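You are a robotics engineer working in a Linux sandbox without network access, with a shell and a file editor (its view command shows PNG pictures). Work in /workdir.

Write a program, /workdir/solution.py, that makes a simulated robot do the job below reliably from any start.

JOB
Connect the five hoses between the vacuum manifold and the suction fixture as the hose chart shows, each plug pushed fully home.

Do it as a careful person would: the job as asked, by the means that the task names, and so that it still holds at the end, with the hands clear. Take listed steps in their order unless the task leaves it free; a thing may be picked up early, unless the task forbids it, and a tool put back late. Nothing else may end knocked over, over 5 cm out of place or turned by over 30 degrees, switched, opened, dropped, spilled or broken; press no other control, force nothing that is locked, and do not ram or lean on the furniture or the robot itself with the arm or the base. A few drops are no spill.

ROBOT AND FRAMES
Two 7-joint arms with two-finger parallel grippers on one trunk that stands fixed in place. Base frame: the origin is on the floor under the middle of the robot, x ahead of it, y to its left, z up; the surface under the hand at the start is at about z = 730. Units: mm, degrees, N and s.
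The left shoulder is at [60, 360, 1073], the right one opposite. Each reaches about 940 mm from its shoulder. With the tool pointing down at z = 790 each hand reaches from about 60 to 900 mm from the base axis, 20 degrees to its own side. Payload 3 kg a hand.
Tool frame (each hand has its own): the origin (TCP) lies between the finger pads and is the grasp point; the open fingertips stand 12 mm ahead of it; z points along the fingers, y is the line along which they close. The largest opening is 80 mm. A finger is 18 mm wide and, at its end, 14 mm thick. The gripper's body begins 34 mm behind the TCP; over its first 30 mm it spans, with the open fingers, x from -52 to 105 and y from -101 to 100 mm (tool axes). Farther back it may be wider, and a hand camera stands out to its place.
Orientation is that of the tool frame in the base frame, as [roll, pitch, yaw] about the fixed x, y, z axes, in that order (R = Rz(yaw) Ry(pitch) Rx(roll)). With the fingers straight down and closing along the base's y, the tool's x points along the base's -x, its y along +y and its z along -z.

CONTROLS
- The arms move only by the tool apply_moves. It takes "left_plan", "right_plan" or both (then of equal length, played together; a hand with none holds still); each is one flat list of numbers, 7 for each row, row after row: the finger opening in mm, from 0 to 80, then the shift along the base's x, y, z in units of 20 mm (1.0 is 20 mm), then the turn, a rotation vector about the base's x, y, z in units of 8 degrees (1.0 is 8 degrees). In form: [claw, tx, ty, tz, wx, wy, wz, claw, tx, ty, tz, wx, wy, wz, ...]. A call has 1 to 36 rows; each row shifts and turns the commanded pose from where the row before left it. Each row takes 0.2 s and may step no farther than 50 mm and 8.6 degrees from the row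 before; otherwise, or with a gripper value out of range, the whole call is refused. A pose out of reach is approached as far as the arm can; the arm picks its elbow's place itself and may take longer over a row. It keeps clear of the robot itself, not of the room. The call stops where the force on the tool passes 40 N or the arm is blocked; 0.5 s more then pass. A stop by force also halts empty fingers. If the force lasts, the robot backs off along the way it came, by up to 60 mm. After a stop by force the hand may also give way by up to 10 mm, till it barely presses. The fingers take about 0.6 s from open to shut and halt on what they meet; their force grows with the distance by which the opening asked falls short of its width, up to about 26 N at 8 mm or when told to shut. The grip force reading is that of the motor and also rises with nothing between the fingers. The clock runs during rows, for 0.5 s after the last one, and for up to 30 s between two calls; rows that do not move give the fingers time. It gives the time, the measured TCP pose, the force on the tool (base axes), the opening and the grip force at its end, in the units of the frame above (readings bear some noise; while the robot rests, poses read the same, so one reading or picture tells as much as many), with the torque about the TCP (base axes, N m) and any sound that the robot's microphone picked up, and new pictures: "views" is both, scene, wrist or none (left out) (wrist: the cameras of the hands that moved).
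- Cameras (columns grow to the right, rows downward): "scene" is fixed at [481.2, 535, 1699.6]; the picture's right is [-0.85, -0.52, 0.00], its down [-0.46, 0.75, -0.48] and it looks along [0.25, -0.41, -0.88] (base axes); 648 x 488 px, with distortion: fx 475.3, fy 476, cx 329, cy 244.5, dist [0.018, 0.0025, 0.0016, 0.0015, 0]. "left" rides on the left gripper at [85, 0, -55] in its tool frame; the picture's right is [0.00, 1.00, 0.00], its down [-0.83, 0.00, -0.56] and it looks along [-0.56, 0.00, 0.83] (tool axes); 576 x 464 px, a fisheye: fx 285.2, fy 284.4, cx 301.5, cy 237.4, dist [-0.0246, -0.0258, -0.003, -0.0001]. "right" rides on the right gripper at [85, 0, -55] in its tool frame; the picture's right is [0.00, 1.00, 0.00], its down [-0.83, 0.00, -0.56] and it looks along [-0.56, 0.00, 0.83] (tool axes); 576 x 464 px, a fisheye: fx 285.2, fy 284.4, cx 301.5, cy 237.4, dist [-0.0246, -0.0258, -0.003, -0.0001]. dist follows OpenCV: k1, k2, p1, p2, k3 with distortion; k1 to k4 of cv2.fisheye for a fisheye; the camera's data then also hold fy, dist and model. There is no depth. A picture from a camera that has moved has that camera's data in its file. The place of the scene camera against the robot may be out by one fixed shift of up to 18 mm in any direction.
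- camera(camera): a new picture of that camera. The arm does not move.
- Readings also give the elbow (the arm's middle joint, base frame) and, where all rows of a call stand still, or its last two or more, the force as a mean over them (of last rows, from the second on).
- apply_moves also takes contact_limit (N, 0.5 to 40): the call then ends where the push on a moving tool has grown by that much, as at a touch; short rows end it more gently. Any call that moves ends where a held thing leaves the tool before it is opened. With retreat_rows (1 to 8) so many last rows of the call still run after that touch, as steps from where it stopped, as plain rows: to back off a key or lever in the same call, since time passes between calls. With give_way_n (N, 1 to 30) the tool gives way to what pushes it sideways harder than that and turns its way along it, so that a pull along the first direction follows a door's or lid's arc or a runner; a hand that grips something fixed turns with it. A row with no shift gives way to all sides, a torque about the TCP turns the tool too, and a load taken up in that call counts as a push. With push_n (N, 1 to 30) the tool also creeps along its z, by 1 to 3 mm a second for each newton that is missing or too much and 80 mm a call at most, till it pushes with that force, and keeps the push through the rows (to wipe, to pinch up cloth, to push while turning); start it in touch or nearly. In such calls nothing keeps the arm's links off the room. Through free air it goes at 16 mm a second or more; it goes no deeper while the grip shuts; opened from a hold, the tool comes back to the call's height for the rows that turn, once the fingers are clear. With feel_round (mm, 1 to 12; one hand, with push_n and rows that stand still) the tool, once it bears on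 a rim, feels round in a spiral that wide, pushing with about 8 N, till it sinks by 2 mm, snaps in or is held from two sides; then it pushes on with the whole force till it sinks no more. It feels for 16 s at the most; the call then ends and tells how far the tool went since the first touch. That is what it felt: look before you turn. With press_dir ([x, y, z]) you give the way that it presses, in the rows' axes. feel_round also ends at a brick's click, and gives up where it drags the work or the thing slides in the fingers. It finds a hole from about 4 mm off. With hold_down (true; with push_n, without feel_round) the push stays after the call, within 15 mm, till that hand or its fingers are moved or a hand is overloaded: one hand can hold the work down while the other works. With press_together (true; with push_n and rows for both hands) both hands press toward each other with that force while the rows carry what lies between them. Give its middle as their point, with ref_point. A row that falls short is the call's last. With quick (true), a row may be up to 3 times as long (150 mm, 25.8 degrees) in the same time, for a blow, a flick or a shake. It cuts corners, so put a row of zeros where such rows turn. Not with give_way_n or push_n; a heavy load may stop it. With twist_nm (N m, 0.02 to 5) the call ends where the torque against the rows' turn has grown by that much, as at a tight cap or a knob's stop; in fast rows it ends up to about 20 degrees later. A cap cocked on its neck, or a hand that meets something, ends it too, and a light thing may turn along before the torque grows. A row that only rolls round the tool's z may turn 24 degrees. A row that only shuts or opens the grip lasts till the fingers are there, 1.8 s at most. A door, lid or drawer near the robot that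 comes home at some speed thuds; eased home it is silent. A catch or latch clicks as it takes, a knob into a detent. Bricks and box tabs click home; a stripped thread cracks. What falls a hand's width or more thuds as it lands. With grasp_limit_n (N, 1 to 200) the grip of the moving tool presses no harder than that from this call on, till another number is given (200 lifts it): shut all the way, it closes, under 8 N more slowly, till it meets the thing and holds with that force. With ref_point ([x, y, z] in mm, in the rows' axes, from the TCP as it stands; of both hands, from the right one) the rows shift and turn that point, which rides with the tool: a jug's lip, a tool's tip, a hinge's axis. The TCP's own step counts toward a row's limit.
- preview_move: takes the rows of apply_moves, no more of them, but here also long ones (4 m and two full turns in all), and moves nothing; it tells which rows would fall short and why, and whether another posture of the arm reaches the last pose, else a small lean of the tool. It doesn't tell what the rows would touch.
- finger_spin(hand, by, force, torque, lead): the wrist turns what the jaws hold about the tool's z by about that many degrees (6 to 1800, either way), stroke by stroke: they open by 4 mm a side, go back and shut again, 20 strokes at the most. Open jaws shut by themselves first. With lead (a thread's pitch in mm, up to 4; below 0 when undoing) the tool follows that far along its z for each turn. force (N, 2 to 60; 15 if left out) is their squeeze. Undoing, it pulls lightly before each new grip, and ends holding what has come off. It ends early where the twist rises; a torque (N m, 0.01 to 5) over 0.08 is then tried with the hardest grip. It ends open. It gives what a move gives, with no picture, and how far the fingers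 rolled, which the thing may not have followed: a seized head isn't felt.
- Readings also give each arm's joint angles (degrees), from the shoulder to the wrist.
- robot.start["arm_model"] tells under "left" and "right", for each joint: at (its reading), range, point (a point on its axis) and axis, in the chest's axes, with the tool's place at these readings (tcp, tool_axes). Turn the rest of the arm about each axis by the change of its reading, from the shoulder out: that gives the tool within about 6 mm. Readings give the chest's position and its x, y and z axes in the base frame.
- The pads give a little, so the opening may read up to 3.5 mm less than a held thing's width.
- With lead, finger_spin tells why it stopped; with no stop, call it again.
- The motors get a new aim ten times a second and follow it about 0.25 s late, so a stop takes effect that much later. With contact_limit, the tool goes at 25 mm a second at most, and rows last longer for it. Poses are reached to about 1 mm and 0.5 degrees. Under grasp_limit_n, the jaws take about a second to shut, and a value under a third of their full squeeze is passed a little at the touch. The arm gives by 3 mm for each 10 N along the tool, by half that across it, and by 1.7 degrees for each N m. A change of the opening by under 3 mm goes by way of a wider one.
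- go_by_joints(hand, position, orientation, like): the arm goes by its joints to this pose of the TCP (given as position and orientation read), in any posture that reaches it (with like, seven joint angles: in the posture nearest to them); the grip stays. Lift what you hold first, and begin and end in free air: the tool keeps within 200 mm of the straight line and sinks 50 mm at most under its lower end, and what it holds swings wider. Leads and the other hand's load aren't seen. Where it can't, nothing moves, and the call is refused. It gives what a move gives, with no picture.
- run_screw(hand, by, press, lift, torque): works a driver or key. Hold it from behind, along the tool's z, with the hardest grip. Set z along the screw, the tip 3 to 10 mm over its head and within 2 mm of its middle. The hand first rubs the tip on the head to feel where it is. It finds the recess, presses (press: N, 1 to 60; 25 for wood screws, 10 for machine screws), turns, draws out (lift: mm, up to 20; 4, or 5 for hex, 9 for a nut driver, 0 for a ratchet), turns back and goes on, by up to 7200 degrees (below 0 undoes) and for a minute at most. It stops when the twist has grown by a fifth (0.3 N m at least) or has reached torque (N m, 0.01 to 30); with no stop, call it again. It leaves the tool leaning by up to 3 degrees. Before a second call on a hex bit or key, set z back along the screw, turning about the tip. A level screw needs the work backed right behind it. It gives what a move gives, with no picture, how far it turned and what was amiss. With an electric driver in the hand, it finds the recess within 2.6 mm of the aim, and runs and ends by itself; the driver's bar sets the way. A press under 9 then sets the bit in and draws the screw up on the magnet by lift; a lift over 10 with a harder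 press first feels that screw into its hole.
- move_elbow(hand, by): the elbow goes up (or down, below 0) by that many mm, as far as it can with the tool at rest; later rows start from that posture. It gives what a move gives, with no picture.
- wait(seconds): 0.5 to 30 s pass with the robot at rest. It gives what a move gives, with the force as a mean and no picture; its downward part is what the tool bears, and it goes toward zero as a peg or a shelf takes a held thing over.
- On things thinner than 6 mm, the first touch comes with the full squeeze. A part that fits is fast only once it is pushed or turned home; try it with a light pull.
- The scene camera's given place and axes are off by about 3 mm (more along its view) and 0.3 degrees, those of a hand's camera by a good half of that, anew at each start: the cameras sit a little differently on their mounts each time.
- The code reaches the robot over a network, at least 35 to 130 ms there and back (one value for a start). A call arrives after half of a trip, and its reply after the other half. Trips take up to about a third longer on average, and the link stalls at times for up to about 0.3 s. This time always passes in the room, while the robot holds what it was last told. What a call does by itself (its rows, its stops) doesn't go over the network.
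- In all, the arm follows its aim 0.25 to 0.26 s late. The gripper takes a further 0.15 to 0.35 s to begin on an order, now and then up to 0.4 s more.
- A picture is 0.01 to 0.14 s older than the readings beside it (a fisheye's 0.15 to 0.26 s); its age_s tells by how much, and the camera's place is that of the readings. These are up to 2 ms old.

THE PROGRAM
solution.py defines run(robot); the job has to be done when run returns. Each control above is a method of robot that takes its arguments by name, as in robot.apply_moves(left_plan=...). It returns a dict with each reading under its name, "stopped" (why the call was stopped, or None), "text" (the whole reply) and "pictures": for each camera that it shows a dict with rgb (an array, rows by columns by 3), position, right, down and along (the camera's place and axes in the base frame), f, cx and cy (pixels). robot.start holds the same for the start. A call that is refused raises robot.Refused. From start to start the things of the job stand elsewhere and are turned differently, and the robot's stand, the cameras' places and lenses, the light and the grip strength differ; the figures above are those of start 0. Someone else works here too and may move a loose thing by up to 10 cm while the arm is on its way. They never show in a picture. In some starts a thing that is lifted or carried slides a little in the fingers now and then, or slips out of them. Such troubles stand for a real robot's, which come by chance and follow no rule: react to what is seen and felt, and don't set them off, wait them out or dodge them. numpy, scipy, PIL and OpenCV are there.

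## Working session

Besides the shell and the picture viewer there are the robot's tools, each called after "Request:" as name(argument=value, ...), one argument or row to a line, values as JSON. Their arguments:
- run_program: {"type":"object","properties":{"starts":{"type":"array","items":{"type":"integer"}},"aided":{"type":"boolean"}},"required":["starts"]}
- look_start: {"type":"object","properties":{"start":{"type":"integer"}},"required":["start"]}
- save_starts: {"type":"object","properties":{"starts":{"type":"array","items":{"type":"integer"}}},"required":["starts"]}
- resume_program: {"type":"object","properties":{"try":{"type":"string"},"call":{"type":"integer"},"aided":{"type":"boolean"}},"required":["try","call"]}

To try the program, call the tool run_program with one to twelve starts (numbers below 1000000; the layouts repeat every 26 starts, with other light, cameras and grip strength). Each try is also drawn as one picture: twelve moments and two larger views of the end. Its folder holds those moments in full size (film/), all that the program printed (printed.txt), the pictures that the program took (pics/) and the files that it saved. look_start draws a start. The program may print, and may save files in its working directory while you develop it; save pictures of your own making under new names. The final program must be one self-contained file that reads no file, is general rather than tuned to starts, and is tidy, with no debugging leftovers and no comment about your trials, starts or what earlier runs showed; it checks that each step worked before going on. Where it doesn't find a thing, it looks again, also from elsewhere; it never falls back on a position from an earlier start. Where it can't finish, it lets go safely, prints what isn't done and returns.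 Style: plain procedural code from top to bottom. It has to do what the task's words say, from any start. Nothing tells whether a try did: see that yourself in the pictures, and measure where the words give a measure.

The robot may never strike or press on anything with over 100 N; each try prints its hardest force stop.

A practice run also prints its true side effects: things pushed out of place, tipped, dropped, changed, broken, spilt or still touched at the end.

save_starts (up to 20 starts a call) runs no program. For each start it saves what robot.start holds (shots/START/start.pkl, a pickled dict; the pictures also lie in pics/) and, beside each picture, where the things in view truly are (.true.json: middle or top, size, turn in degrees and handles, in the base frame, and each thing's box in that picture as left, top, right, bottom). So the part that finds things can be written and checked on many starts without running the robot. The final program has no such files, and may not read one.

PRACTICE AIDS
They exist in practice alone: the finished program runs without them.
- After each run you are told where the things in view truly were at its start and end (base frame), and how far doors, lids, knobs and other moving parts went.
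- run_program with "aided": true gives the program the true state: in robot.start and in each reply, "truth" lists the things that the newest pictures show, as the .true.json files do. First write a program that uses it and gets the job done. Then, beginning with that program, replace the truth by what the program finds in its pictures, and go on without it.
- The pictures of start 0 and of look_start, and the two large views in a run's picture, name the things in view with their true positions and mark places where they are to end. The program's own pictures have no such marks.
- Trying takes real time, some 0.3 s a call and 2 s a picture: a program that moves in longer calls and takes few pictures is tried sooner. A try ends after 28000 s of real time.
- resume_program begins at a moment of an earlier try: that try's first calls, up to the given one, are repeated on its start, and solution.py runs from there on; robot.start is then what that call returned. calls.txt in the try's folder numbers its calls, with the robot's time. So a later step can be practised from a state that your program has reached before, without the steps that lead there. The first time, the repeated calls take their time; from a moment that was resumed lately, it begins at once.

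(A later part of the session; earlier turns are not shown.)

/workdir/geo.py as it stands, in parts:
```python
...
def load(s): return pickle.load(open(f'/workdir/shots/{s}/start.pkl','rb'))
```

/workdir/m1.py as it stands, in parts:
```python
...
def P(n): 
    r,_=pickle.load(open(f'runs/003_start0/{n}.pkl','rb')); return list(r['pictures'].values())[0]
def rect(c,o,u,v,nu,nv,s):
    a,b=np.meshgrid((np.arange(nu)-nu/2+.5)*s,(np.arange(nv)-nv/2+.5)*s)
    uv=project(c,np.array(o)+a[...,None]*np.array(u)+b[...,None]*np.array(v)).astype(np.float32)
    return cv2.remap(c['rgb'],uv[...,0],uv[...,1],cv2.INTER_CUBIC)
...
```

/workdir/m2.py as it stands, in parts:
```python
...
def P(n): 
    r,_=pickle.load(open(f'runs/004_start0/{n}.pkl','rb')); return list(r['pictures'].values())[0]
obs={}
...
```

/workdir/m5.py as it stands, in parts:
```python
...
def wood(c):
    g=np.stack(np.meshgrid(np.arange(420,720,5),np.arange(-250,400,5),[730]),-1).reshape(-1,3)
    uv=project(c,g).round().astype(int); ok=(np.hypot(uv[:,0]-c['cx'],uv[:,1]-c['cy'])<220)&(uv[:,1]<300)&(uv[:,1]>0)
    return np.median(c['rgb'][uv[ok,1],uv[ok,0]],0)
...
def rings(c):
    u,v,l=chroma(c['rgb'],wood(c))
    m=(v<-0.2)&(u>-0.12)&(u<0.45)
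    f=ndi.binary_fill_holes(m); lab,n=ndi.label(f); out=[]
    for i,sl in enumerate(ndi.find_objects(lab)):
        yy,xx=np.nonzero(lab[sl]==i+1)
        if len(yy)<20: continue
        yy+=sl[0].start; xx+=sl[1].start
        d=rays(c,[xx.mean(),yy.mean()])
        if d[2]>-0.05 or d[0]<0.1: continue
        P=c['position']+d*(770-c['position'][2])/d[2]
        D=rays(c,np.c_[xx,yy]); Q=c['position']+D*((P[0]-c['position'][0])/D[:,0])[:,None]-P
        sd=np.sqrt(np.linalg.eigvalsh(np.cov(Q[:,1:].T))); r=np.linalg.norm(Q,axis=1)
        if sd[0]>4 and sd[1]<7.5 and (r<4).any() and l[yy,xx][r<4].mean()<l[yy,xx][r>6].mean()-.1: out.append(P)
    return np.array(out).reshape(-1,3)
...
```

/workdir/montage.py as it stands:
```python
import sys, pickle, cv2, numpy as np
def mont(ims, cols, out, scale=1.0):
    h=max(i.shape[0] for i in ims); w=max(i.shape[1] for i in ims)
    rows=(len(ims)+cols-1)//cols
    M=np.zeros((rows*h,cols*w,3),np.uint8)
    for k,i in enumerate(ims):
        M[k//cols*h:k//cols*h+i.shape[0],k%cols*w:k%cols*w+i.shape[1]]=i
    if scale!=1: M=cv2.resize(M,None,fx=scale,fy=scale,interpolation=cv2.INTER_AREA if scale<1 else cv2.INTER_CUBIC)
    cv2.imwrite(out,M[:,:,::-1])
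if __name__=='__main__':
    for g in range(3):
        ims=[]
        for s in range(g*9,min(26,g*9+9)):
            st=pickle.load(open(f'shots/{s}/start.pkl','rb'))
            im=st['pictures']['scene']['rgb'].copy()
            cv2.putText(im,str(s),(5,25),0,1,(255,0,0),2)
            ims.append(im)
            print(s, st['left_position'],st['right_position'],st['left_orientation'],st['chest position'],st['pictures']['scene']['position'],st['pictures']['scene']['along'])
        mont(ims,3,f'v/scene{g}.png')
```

View /workdir/v/a.png

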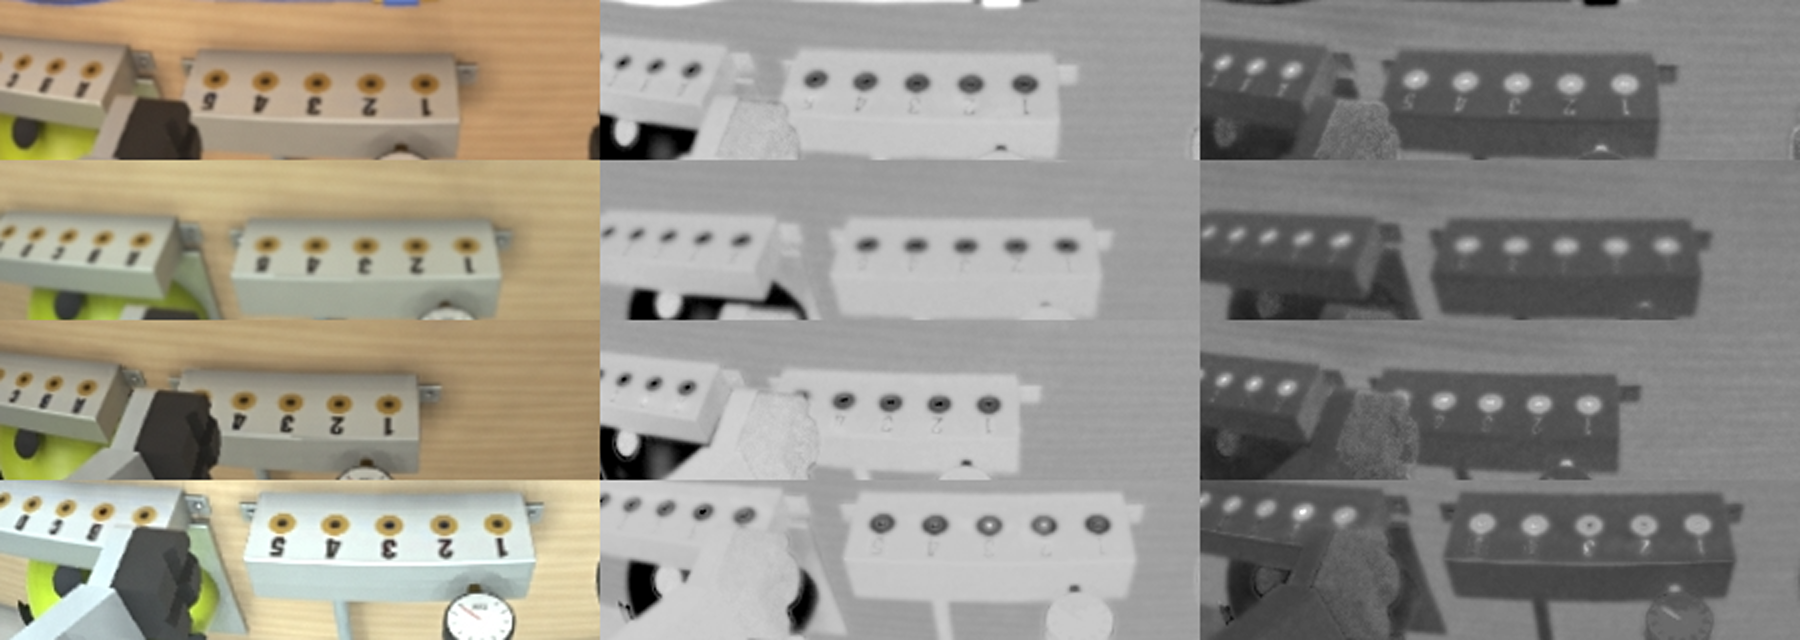

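```bash
cd /workdir; sed -i 's/m=(v<-0.2)&(u>-0.12)&(u<0.45)/m=(u-v>-0.1)/; s/f=ndi.binary_fill_holes(m); lab,n=ndi.label(f)/lab,n=ndi.label(m)/; s/if len(yy)<20: continue/if len(yy)<20 or len(yy)>2000: continue/' m5.py; python3 m5.py
```

```text
0 10 x [804. 806. 806. 806.] y [ 256.   77.  -52. -232.] near: y(85,366) b(68,231) b(50,-306) w(74,-329)
1 10 x [804. 803. 803. 804.] y [ 258.   79.  -50. -229.] near: y(95,214) b(47,185) b(3,-350)
2 10 x [754. 754. 753. 753.] y [ 360.  179.   49. -130.] near: r(-131,29) y(71,323) y(16,-207) g(77,171) b(76,226) b(43,-308)
3 10 x [804. 804. 804. 804.] y [ 259.   79.  -50. -231.] near: b(82,230) b(95,-306)
4 10 x [802. 802. 801. 803.] y [ 260.   79.  -50. -232.] near: y(100,-137) b(42,249) b(94,-285)
5 10 x [804. 802. 804. 804.] y [ 258.   77.  -49. -228.] near: b(91,276) b(72,-260)
6 10 x [804. 804. 805. 804.] y [ 258.   80.  -50. -230.] near: y(33,327) y(60,-206) b(63,191) b(13,-341) w(53,-295)
7 9 x [704. 704. 704. 703.] y [ 358.  179.  179. -131.] near: y(90,333) y(27,-199) b(12,193) b(91,-334)
8 10 x [752. 753. 754. 753.] y [ 308.  129.   -1. -181.] near: r(75,393) r(45,-143) b(39,198) b(16,-338)
9 10 x [754. 754. 754. 753.] y [ 309.  128.   -2. -181.] near: y(103,-238) b(27,272) b(32,-265)
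10 10 x [707. 706. 706. 705.] y [ 359.  178.   49. -131.] near: y(105,-198) b(18,342) w(99,209) w(15,-320)
11 10 x [705. 705. 704. 704.] y [ 257.   78.  -51. -231.] near: r(105,418) y(43,354) y(50,-183) b(57,239) b(91,-289)
12 10 x [803. 803. 804. 804.] y [ 256.   78.  -51. -230.] near: y(54,308) b(32,-196) w(28,242) w(98,-290)
13 10 x [757. 757. 757. 757.] y [ 357.  177.   47. -132.] near: y(101,-154) b(38,-213) w(99,196)
14 10 x [805. 804. 804. 804.] y [ 309.  129.   -1. -181.] near: b(79,335) b(47,-201)
15 10 x [804. 803. 803. 803.] y [ 259.   79.  -51. -231.] near: r(89,-157) y(42,376) y(30,-156) b(15,223) b(55,-312) w(92,-247)
16 10 x [804. 804. 804. 804.] y [ 261.   81.  -49. -229.] near: y(16,332) b(55,333) w(19,-324)
17 10 x [802. 804. 805. 805.] y [ 259.   80.  -50. -230.] near: y(0,359) y(40,-177) w(44,313)
18 10 x [704. 704. 703. 703.] y [ 258.   78.  -52. -233.] near: y(72,318) b(4,387) b(41,-149)
19 10 x [754. 754. 754. 753.] y [ 305.  126.   -4. -183.] near: r(65,369) y(30,383) b(98,-186) w(30,140) w(53,-396)
20 10 x [706. 705. 705. 706.] y [ 260.   80.  -50. -232.] near: y(7,372) y(36,-164) b(60,279) b(64,-258)
21 10 x [805. 805. 805. 805.] y [ 258.   79.  -51. -232.] near: y(37,366) y(25,-171) b(58,254) b(69,-283)
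22 10 x [757. 756. 756. 756.] y [ 261.   80.  -50. -231.] near: b(23,338) b(48,-198) w(61,218) w(84,-318)
23 10 x [704. 703. 705. 705.] y [ 310.  130.    0. -179.] near: y(108,-193) b(30,191) b(59,-345) w(91,227)
24 10 x [805. 805. 805. 806.] y [ 257.   77.  -52. -233.] near: b(100,360) b(82,-177)
25 10 x [805. 805. 805. 806.] y [ 311.  130.   -0. -181.] near: y(80,352) b(21,262) b(109,-265) w(30,-254)
```

```bash
cd /workdir; cat > m7.py <<'E'
from geo import *
from m1 import rect
from montage import mont
def P(d,n): 
    r,_=pickle.load(open(f'runs/{d}/{n}.pkl','rb')); return list(r['pictures'].values())[0]
def grid(c,o,u,v,s=.5,W=600,H=440):
    im=rect(c,o,u,v,W,H,s); u=np.array(u);v=np.array(v); o=np.array(o)
    cu=o@np.abs(u); cv_=o@np.abs(v); st=20 if s<=.5 else 50
    for x in range(-1000,1400,st):
        a=int((x-cu)*u.sum()/s+W/2)
        if 0<a<W: cv2.line(im,(a,0),(a,H),(255,255,0),1); cv2.putText(im,str(x),(a+1,12),0,.35,(255,0,0),1)
        a=int((x-cv_)*v.sum()/s+H/2)
        if 0<a<H: cv2.line(im,(0,a),(W,a),(255,255,0),1); cv2.putText(im,str(x),(1,a-1),0,.35,(255,0,0),1)
    return im
L=load(0)['pictures']
ims=[grid(P('004_start0','a5'),[860,240,800],[1,0,0],[0,0,-1]),grid(P('004_start0','a5'),[860,54,800],[1,0,0],[0,0,-1]),grid(P('003_start0','a1'),[822,200,800],[0,-1,0],[0,0,-1]),
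grid(L['right'],[880,-130,810],[0,-1,0],[-1,0,0]),grid(L['right'],[880,-60,736],[0,-1,0],[-1,0,0]),grid(load(3)['pictures']['scene'],[720,100,730],[0,-1,0],[-1,0,0],2.3)]
mont(ims,3,'v/a.png')
E
python3 m7.py
```

```text
(no output)
```

View /workdir/v/a.png

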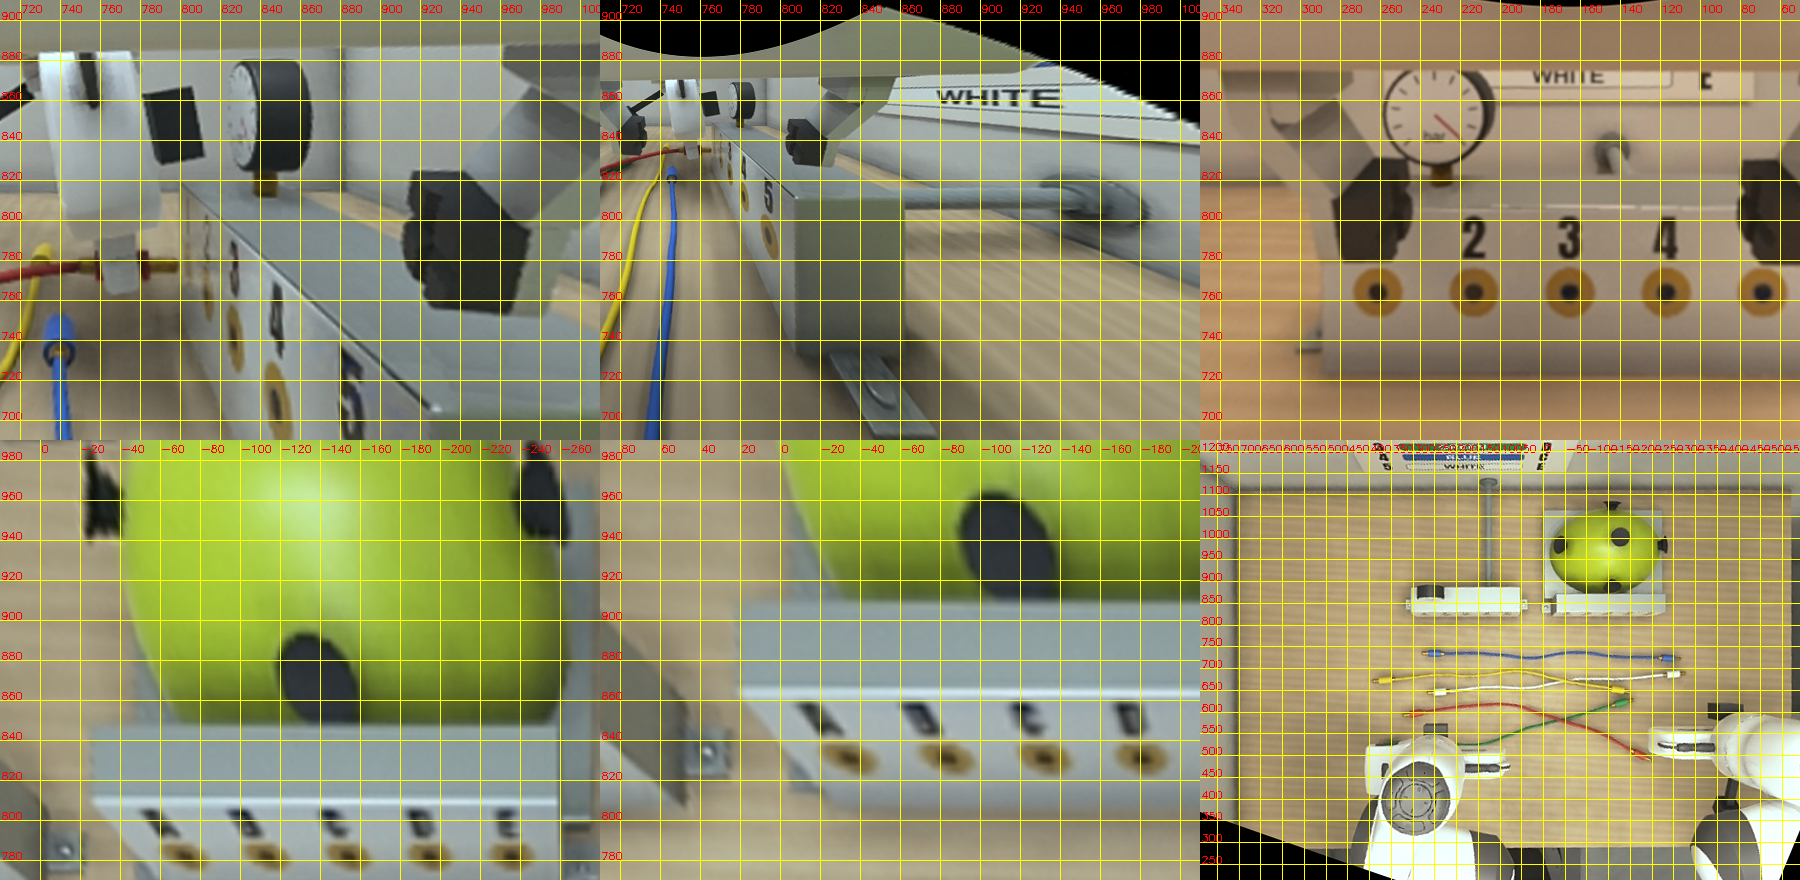

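```bash
cd /workdir; mkdir -p src; cat > src/a_base.py <<'E'
"""Connect five hoses between the manifold and the fixture as the wall chart shows.

The hand cameras measure the ten ports, read the chart and map the hoses on the table. The plugs
are then picked up one by one and pushed home. A plug that cannot be gripped where it lies is first
drawn to a free place by its hose. Units are mm, degrees and N; places are in the base frame.
"""
import cv2
import numpy as np
from scipy import ndimage
from scipy.optimize import least_squares
from scipy.spatial.transform import Rotation

HANDS = ("left", "right")
SIDE = {"left": 1, "right": -1}
UP = np.array([0.0, 0.0, 1.0])
TABLE_GUESS = 730.0

# Sizes of the parts. Along a plug, 0 is the middle of its coloured sleeve and the tip is ahead.
PORT_PITCH, PORT_HEIGHT, RING_RADIUS = 45.0, 40.0, 11.0
BLOCK_HALF, BLOCK_TOP = 115.0, 80.0
SLEEVE_RADIUS, SLEEVE_HALF, TIP_END, BARB_END = 8.0, 14.0, 30.0, -22.0
HOSE_RADIUS, HOSE_LENGTH = 3.0, 490.0

# Colours as log(red/green) and log(blue/green), taken relative to the wood of the table.
COLOURS = ("red", "yellow", "green", "blue", "white")
CHROMA = {"red": (0.78, 0.16), "yellow": (-0.02, -0.85), "green": (-0.78, -0.25),
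          "blue": (-0.44, 0.74), "white": (-0.17, 0.21), "brass": (0.2, -0.75)}

arms = {}    # per hand: commanded pose, last reading, correction of the camera mount
bench = {}   # table height, port blocks and chart, as measured


# ---------------------------------------------------------------- geometry and cameras

def heading(yaw):
    """Level unit vector(s) at the given yaw."""
    a = np.radians(yaw)
    return np.stack([np.cos(a), np.sin(a), np.zeros_like(a)], -1)


def yaw_of(vector):
    return np.degrees(np.arctan2(vector[..., 1], vector[..., 0]))


def wrap(angle):
    return (angle + 180.0) % 360.0 - 180.0


def unit(vector):
    return vector / (np.linalg.norm(vector, axis=-1, keepdims=True) + 1e-12)


def tool_axes(yaw, tilt):
    """Tool orientation with the fingers leaning by tilt toward yaw and the camera behind them."""
    return Rotation.from_euler("yz", [-tilt, yaw], degrees=True).as_matrix() @ np.diag([-1.0, 1.0, -1.0])


def remount(picture, mount):
    """The picture with its camera shifted and turned by the mount's error."""
    axes = np.array([picture["right"], picture["down"], picture["along"]], float)
    turned = Rotation.from_rotvec(mount[3:], degrees=True).as_matrix() @ axes
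    return dict(picture, eye=np.asarray(picture["position"], float) + mount[:3] @ axes, axes=turned)


def project(view, points):
    """Pixels of points in a fisheye view."""
    q = (np.asarray(points) - view["eye"]) @ view["axes"].T
    k = view["dist"]
    r = np.hypot(q[..., 0], q[..., 1]) + 1e-9
    t = np.minimum(np.arctan2(r, q[..., 2]), 1.4)
    t2 = t * t
    scale = t * (1 + t2 * (k[0] + t2 * (k[1] + t2 * (k[2] + t2 * k[3])))) / r
    return np.stack([view["f"] * q[..., 0] * scale + view["cx"], view["fy"] * q[..., 1] * scale + view["cy"]], -1)


def rays(view, pixels):
    """Unit directions of pixels in a fisheye view."""
    pixels = np.asarray(pixels, float)
    x, y = (pixels[..., 0] - view["cx"]) / view["f"], (pixels[..., 1] - view["cy"]) / view["fy"]
    k = view["dist"]
    r = np.hypot(x, y) + 1e-12
    t = r
    for _ in range(12):
        t2 = t * t
        t = np.minimum(r / (1 + t2 * (k[0] + t2 * (k[1] + t2 * (k[2] + t2 * k[3])))), 1.4)
    return np.stack([np.sin(t) * x / r, np.sin(t) * y / r, np.cos(t)], -1) @ view["axes"]


def in_clear_view(view, pixels):
    """Whether pixels lie inside the lens circle and short of the hand's own fingers."""
    x, y = (pixels[..., 0] - view["cx"]) / view["f"], (pixels[..., 1] - view["cy"]) / view["fy"]
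    return (np.hypot(x, y) < 0.93) & (y < 0.23) & (pixels[..., 1] > 1)


def sample(image, pixels):
    """Values of an image at a two-dimensional array of pixels."""
    pixels = pixels.astype(np.float32)
    return cv2.remap(image, pixels[..., 0], pixels[..., 1], cv2.INTER_LINEAR, borderMode=cv2.BORDER_REPLICATE)


def plane_grid(origin, across, down, columns, rows):
    """Points of a plane, as rows by columns by 3."""
    return origin + np.asarray(columns)[None, :, None] * across + np.asarray(rows)[:, None, None] * down


def wood_colour(view):
    """Colour of the table in a view: the median of what lies ahead of the robot and looks like wood."""
    points = plane_grid(TABLE_GUESS * UP, heading(0.0), heading(90.0), np.arange(300, 900, 6), np.arange(-550, 650, 6))
    pixels = project(view, points)
    colours = sample(view["rgb"], pixels)[in_clear_view(view, pixels)].astype(float) + 1
    warmth = np.log(colours[:, 0] / colours[:, 2])
    colours = colours[(warmth > 0.2) & (warmth < 0.75) & (colours[:, 1] > 40)]
    return np.median(colours, 0) if len(colours) > 30 else None


def tints(rgb, wood):
    """log(red/green), log(blue/green) and log(green) of colours, relative to the wood."""
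    level = np.log(rgb.astype(np.float32) / wood.astype(np.float32) + 0.02)
    return np.stack([level[..., 0] - level[..., 1], level[..., 2] - level[..., 1], level[..., 1]], -1)


def look(robot, hand):
    """A new picture from the hand's camera, with its corrected place and its colours."""
    arm = arms[hand]
    view = remount(robot.camera(camera=hand)["pictures"][hand], arm["mount"])
    if arm["wood"] is None:
        arm["wood"] = wood_colour(view)
    view["tints"] = tints(view["rgb"], arm["wood"])
    return view


# ---------------------------------------------------------------- motion

def measured_pose(hand, reply):
    return (np.array(reply[hand + "_position"], float),
            Rotation.from_euler("xyz", reply[hand + "_orientation"], degrees=True).as_matrix())


def take_reading(hand, reply, resume):
    """Keep a reply; where the hand did not get to its aim, go on from where it is."""
    arm = arms[hand]
    arm["reply"] = reply
    arm["at"], arm["at_axes"] = measured_pose(hand, reply)
    if resume:
        arm["aim"], arm["axes"] = arm["at"], arm["at_axes"]
        across = arm["axes"][:, 1]
        arm["yaw"] += wrap(yaw_of(across) - 90.0 - arm["yaw"])
        arm["tilt"] = np.degrees(np.arctan2(arm["axes"][:, 2] @ heading(arm["yaw"]), -arm["axes"][2, 2]))


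def move(robot, hand, path, opening=None, step=40.0, settle=0, **options):
    """Go through (position, yaw, tilt) poses in straight lines. True if the hand got to the last."""
    arm = arms[hand]
    if opening is not None:
        arm["opening"] = float(opening)
    rows = []
    for position, yaw, tilt in path:
        start, yaw0, tilt0 = arm["aim"], arm["yaw"], arm["tilt"]
        count = int(max(np.linalg.norm(position - start) / step, np.hypot(yaw - yaw0, tilt - tilt0) / 7.5)) + 1
        for share in np.arange(1, count + 1) / count:
            axes = tool_axes(yaw0 + share * (yaw - yaw0), tilt0 + share * (tilt - tilt0))
            turn = Rotation.from_matrix(axes @ arm["axes"].T).as_rotvec(degrees=True)
            turn *= min(1.0, 8.5 / (np.linalg.norm(turn) + 1e-9))
            rows.append([arm["opening"], *((position - start) / count / 20.0), *(turn / 8.0)])
            arm["axes"] = Rotation.from_rotvec(turn, degrees=True).as_matrix() @ arm["axes"]
        arm.update(aim=np.array(position, float), yaw=float(yaw), tilt=float(tilt))
    rows += [[arm["opening"], 0, 0, 0, 0, 0, 0]] * settle
    for first in range(0, len(rows), 36):
        plan = [float(value) for row in rows[first:first + 36] for value in row]
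        reply = robot.apply_moves(**{hand + "_plan": plan}, **options)
        if reply["stopped"]:
            take_reading(hand, reply, True)
            return False
    arrived = np.linalg.norm(measured_pose(hand, reply)[0] - arm["aim"]) < 8.0
    take_reading(hand, reply, not arrived)
    return arrived


def shift(robot, hand, by, **options):
    """Move the hand by a vector without turning it."""
    arm = arms[hand]
    return move(robot, hand, [(arm["aim"] + by, arm["yaw"], arm["tilt"])], **options)


def set_opening(robot, hand, opening):
    """Open or shut the fingers; gives the opening that they come to."""
    move(robot, hand, [], opening=opening, settle=1)
    return arms[hand]["reply"][hand + "_opening"]


def wake_arms(robot):
    for hand in HANDS:
        arms[hand] = dict(yaw=0.0, opening=robot.start[hand + "_opening"], mount=np.zeros(6))
        arms[hand]["opening"] = min(arms[hand]["opening"], 80.0)
        take_reading(hand, robot.start, True)
        arms[hand]["wood"] = wood_colour(remount(robot.start["pictures"][hand], np.zeros(6)))

E
cat > src/b_ports.py <<'E'

# ---------------------------------------------------------------- the port blocks

def port_places(block):
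    """The five ports of a block, from left to right."""
    return block["middle"] + np.arange(2, -3, -1)[:, None] * PORT_PITCH * heading(block["yaw"] + 90.0)


def ring_candidates(view):
    """Places at port height where the view shows a brass ring on a grey face."""
    shade = view["tints"]
    labels, _ = ndimage.label(shade[..., 0] - shade[..., 1] > -0.1)
    found = []
    for number, box in enumerate(ndimage.find_objects(labels), 1):
        rows, columns = np.nonzero(labels[box] == number)
        if not 20 <= len(rows) <= 3000:
            continue
        pixels = np.c_[columns + box[1].start, rows + box[0].start]
        ray = rays(view, pixels.mean(0))
        if ray[2] > -0.1 or ray[0] < 0.1:
            continue
        middle = view["eye"] + ray * (TABLE_GUESS + PORT_HEIGHT - view["eye"][2]) / ray[2]
        fan = rays(view, pixels)
        on_face = view["eye"] + fan * ((middle[0] - view["eye"][0]) / np.maximum(fan[:, 0], 0.01))[:, None]
        spread = np.sqrt(np.abs(np.linalg.eigvalsh(np.cov(on_face[:, 1:].T))))
        if spread[0] > 0.36 * RING_RADIUS and spread[1] < 0.75 * RING_RADIUS:
            found.append(middle)
    return found


def rows_of_five(rings):
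    """Blocks, from left to right, that explain five evenly spaced rings each."""
    rings = np.array(rings).reshape(-1, 3)
    rows = []
    for a in rings:
        for b in rings:
            if abs(np.linalg.norm(a - b) - 4 * PORT_PITCH) < 12 and a[1] - b[1] > 3 * PORT_PITCH:
                block = dict(middle=(a + b) / 2, yaw=float(yaw_of(a - b)) - 90.0)
                miss = np.linalg.norm(port_places(block)[:, None] - rings, axis=2).min(1)
                if miss.max() < 9:
                    rows.append((miss.sum(), block))
    blocks = []
    for _, block in sorted(rows, key=lambda row: row[0]):
        if all(np.linalg.norm(block["middle"] - other["middle"]) > 2 * BLOCK_HALF for other in blocks):
            blocks.append(block)
    return sorted(blocks[:2], key=lambda block: -block["middle"][1])


def ring_pixel(view, place, yaw):
    """Pixel of the centre of the port ring near a place, or None if it is not seen whole."""
    across, scale, reach = heading(yaw - 90.0), 0.25, 10.0
    steps = np.arange(-14.0 - reach, 14.0 + reach + 0.1, scale)
    pixels = project(view, plane_grid(place, across, -UP, steps, steps))
    inner = pixels[40:-40, 40:-40]
    if not in_clear_view(view, inner).all() or np.ptp(inner[len(inner) // 2], axis=0).max() < 16:
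        return None
    patch = np.log(sample(view["rgb"], pixels).astype(np.float32) + 8)
    radius = np.hypot(*np.meshgrid(steps[40:-40], steps[40:-40])).astype(np.float32)
    hole, disc = (1 / (1 + np.exp((edge - radius) / 0.7)) for edge in (4.5, RING_RADIUS))
    match = (cv2.matchTemplate(patch[..., 0], hole, cv2.TM_CCOEFF_NORMED)
             + cv2.matchTemplate(patch[..., 2], disc, cv2.TM_CCOEFF_NORMED)) / 2
    row, column = np.unravel_index(match.argmax(), match.shape)
    if match[row, column] < 0.65 or not (0 < row < len(match) - 1 and 0 < column < len(match) - 1):
        return None
    offset = []
    for (before, peak, after), index in ((match[row, column - 1:column + 2], column), (match[row - 1:row + 2, column], row)):
        offset.append((index + 0.5 * (before - after) / (before - 2 * peak + after)) * scale - reach)
    return project(view, place + offset[0] * across - offset[1] * UP)


def fit_blocks(blocks, views):
    """Fit the blocks and both camera mounts to the rings in (hand, view) pairs; gives the pixel error."""
    def unpack(x):
        return ([dict(middle=np.array([x[3 * i], x[3 * i + 1], x[6]]), yaw=x[3 * i + 2]) for i in (0, 1)],
                {"left": x[7:13], "right": x[13:19]})

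    def errors(x):
        fitted, mounts = unpack(x)
        places = np.vstack([port_places(block) for block in fitted])
        misses = [(project(remount(view, mounts[hand]), places[ports]) - pixels).ravel() / 0.3
                  for hand, view, ports, pixels in seen]
        return np.concatenate(misses + [x[7:] / np.tile([2.0, 2.0, 2.0, 0.25, 0.25, 0.25], 2)])

    x = np.r_[[value for block in blocks for value in (*block["middle"][:2], block["yaw"])],
              blocks[0]["middle"][2], np.zeros(12)]
    for _ in range(2):
        blocks, mounts = unpack(x)
        seen = []
        for hand, view in views:
            view = remount(view, mounts[hand])
            pixels = [ring_pixel(view, place, block["yaw"]) for block in blocks for place in port_places(block)]
            ports = [i for i, pixel in enumerate(pixels) if pixel is not None]
            if ports:
                seen.append((hand, view, ports, np.array([pixels[i] for i in ports])))
        if any(sum(len(s[2]) for s in seen if s[0] == hand) < 10 for hand in HANDS):
            return None
        fit = least_squares(errors, x, loss="soft_l1", f_scale=2.0)
        x = fit.x
    blocks, mounts = unpack(x)
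    for hand, block in zip(HANDS, blocks):
        arms[hand]["mount"] = mounts[hand]
        bench[hand] = block
    bench["table"] = x[6] - PORT_HEIGHT
    bench["origin"] = (blocks[0]["middle"] + blocks[1]["middle"]) / 2 - PORT_HEIGHT * UP
    bench["yaw"] = (blocks[0]["yaw"] + blocks[1]["yaw"]) / 2
    return 0.3 * np.sqrt(np.mean(fit.fun[:-12] ** 2))


def find_blocks(robot):
    """Rough places of both blocks, looking from several poses until they are seen."""
    rings = []
    for x, y, z in ((520, 200, 270), (440, 260, 300), (580, 150, 230), (480, 330, 330)):
        for hand in HANDS:
            move(robot, hand, [(np.array([x, 50.0 + SIDE[hand] * y, TABLE_GUESS + z]), 0.0, 10.0)], opening=0, settle=2)
            rings += ring_candidates(look(robot, hand))
        blocks = rows_of_five(rings)
        if len(blocks) == 2:
            return blocks
    return None


def measure_blocks(robot):
    """Find the ports and calibrate the hand cameras on them. True if that worked."""
    blocks = find_blocks(robot)
    if blocks is None:
        return False
    views = []
    for extra in (0.0, 30.0):
        for hand, block in zip(HANDS, blocks):
            for yaw, tilt, distance, height in ((0, 25, 110, 90), (45, 15, 130, 110), (0, -12, 75, 115), (-45, 15, 130, 110)):
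                yaw = block["yaw"] + SIDE[hand] * yaw
                place = block["middle"] - (distance + extra) * heading(yaw) + height * UP
                if hand == "left" or not views or views[-1][0] == "right":
                    pass
                move(robot, hand, [(place, yaw, tilt)], settle=3)
                views.append((hand, look(robot, hand)))
            move(robot, hand, [(block["middle"] - 150 * heading(block["yaw"]) + 200 * heading(SIDE[hand] * 90.0) + 280 * UP, 0.0, 0.0)])
        error = fit_blocks(blocks, views)
        if error is not None and error < 0.8:
            return True
    return False

E
python3 - <<'E'
import re
s=open('/workdir/src/b_ports.py').read()
s=s.replace('''                if hand == "left" or not views or views[-1][0] == "right":
                    pass
''','')
s=s.replace('''        for hand, block in zip(HANDS, blocks):
            for yaw, tilt''','''        for hand, block in zip(HANDS, blocks):
            other = HANDS[1 - HANDS.index(hand)]
            aside = blocks[HANDS.index(other)]["middle"] + [-150.0, SIDE[other] * 200.0, 280.0]
            move(robot, other, [(aside, 0.0, 0.0)])
            for yaw, tilt''')
s=s.replace('''            move(robot, hand, [(block["middle"] - 150 * heading(block["yaw"]) + 200 * heading(SIDE[hand] * 90.0) + 280 * UP, 0.0, 0.0)])
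''','')
open('/workdir/src/b_ports.py','w').write(s)
E
cat > e4.py <<'E'
import pickle,time
def run(robot):
    wake_arms(robot)
    LOG=[]
    global look
    l0=look
    def look(robot,hand):
        v=l0(robot,hand); LOG.append((hand,{k:x for k,x in v.items() if k!='tints'},arms[hand]['at'],arms[hand]['at_axes'])); return v
    t=time.time()
    print(measure_blocks(robot), bench, [arms[h]['mount'].round(2) for h in HANDS], time.time()-t, arms['right']['reply']['t'])
    o=bench['origin']
    move(robot,'right',[(o+[-150,-250,330],0,-15)],settle=2)
    move(robot,'left',[(o+[-100,120,330],0,20),(o+[20,100,380],0,52)],settle=2)
    look(robot,'left')
    move(robot,'left',[(o+[-150,250,330],0,-15)],settle=2)
    look(robot,'left'); look(robot,'right')
    pickle.dump((LOG,bench,{h:(arms[h]['mount'],arms[h]['wood']) for h in HANDS}),open('log.pkl','wb'))
    print(time.time()-t, arms['left']['reply']['t'])
    # out of reach
    print(move(robot,'right',[(np.array([1000,-450,1000.]),0,0)]), arms['right']['at'], arms['right']['reply']['stopped'], arms['right']['reply']['text'][-300:])
    print(move(robot,'right',[(np.array([600,-350,1000.]),0,0)],settle=2), arms['right']['at'], arms['right']['reply']['stopped'])
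E
cat src/a_base.py src/b_ports.py e4.py > solution.py
```

```text
(no output)
```

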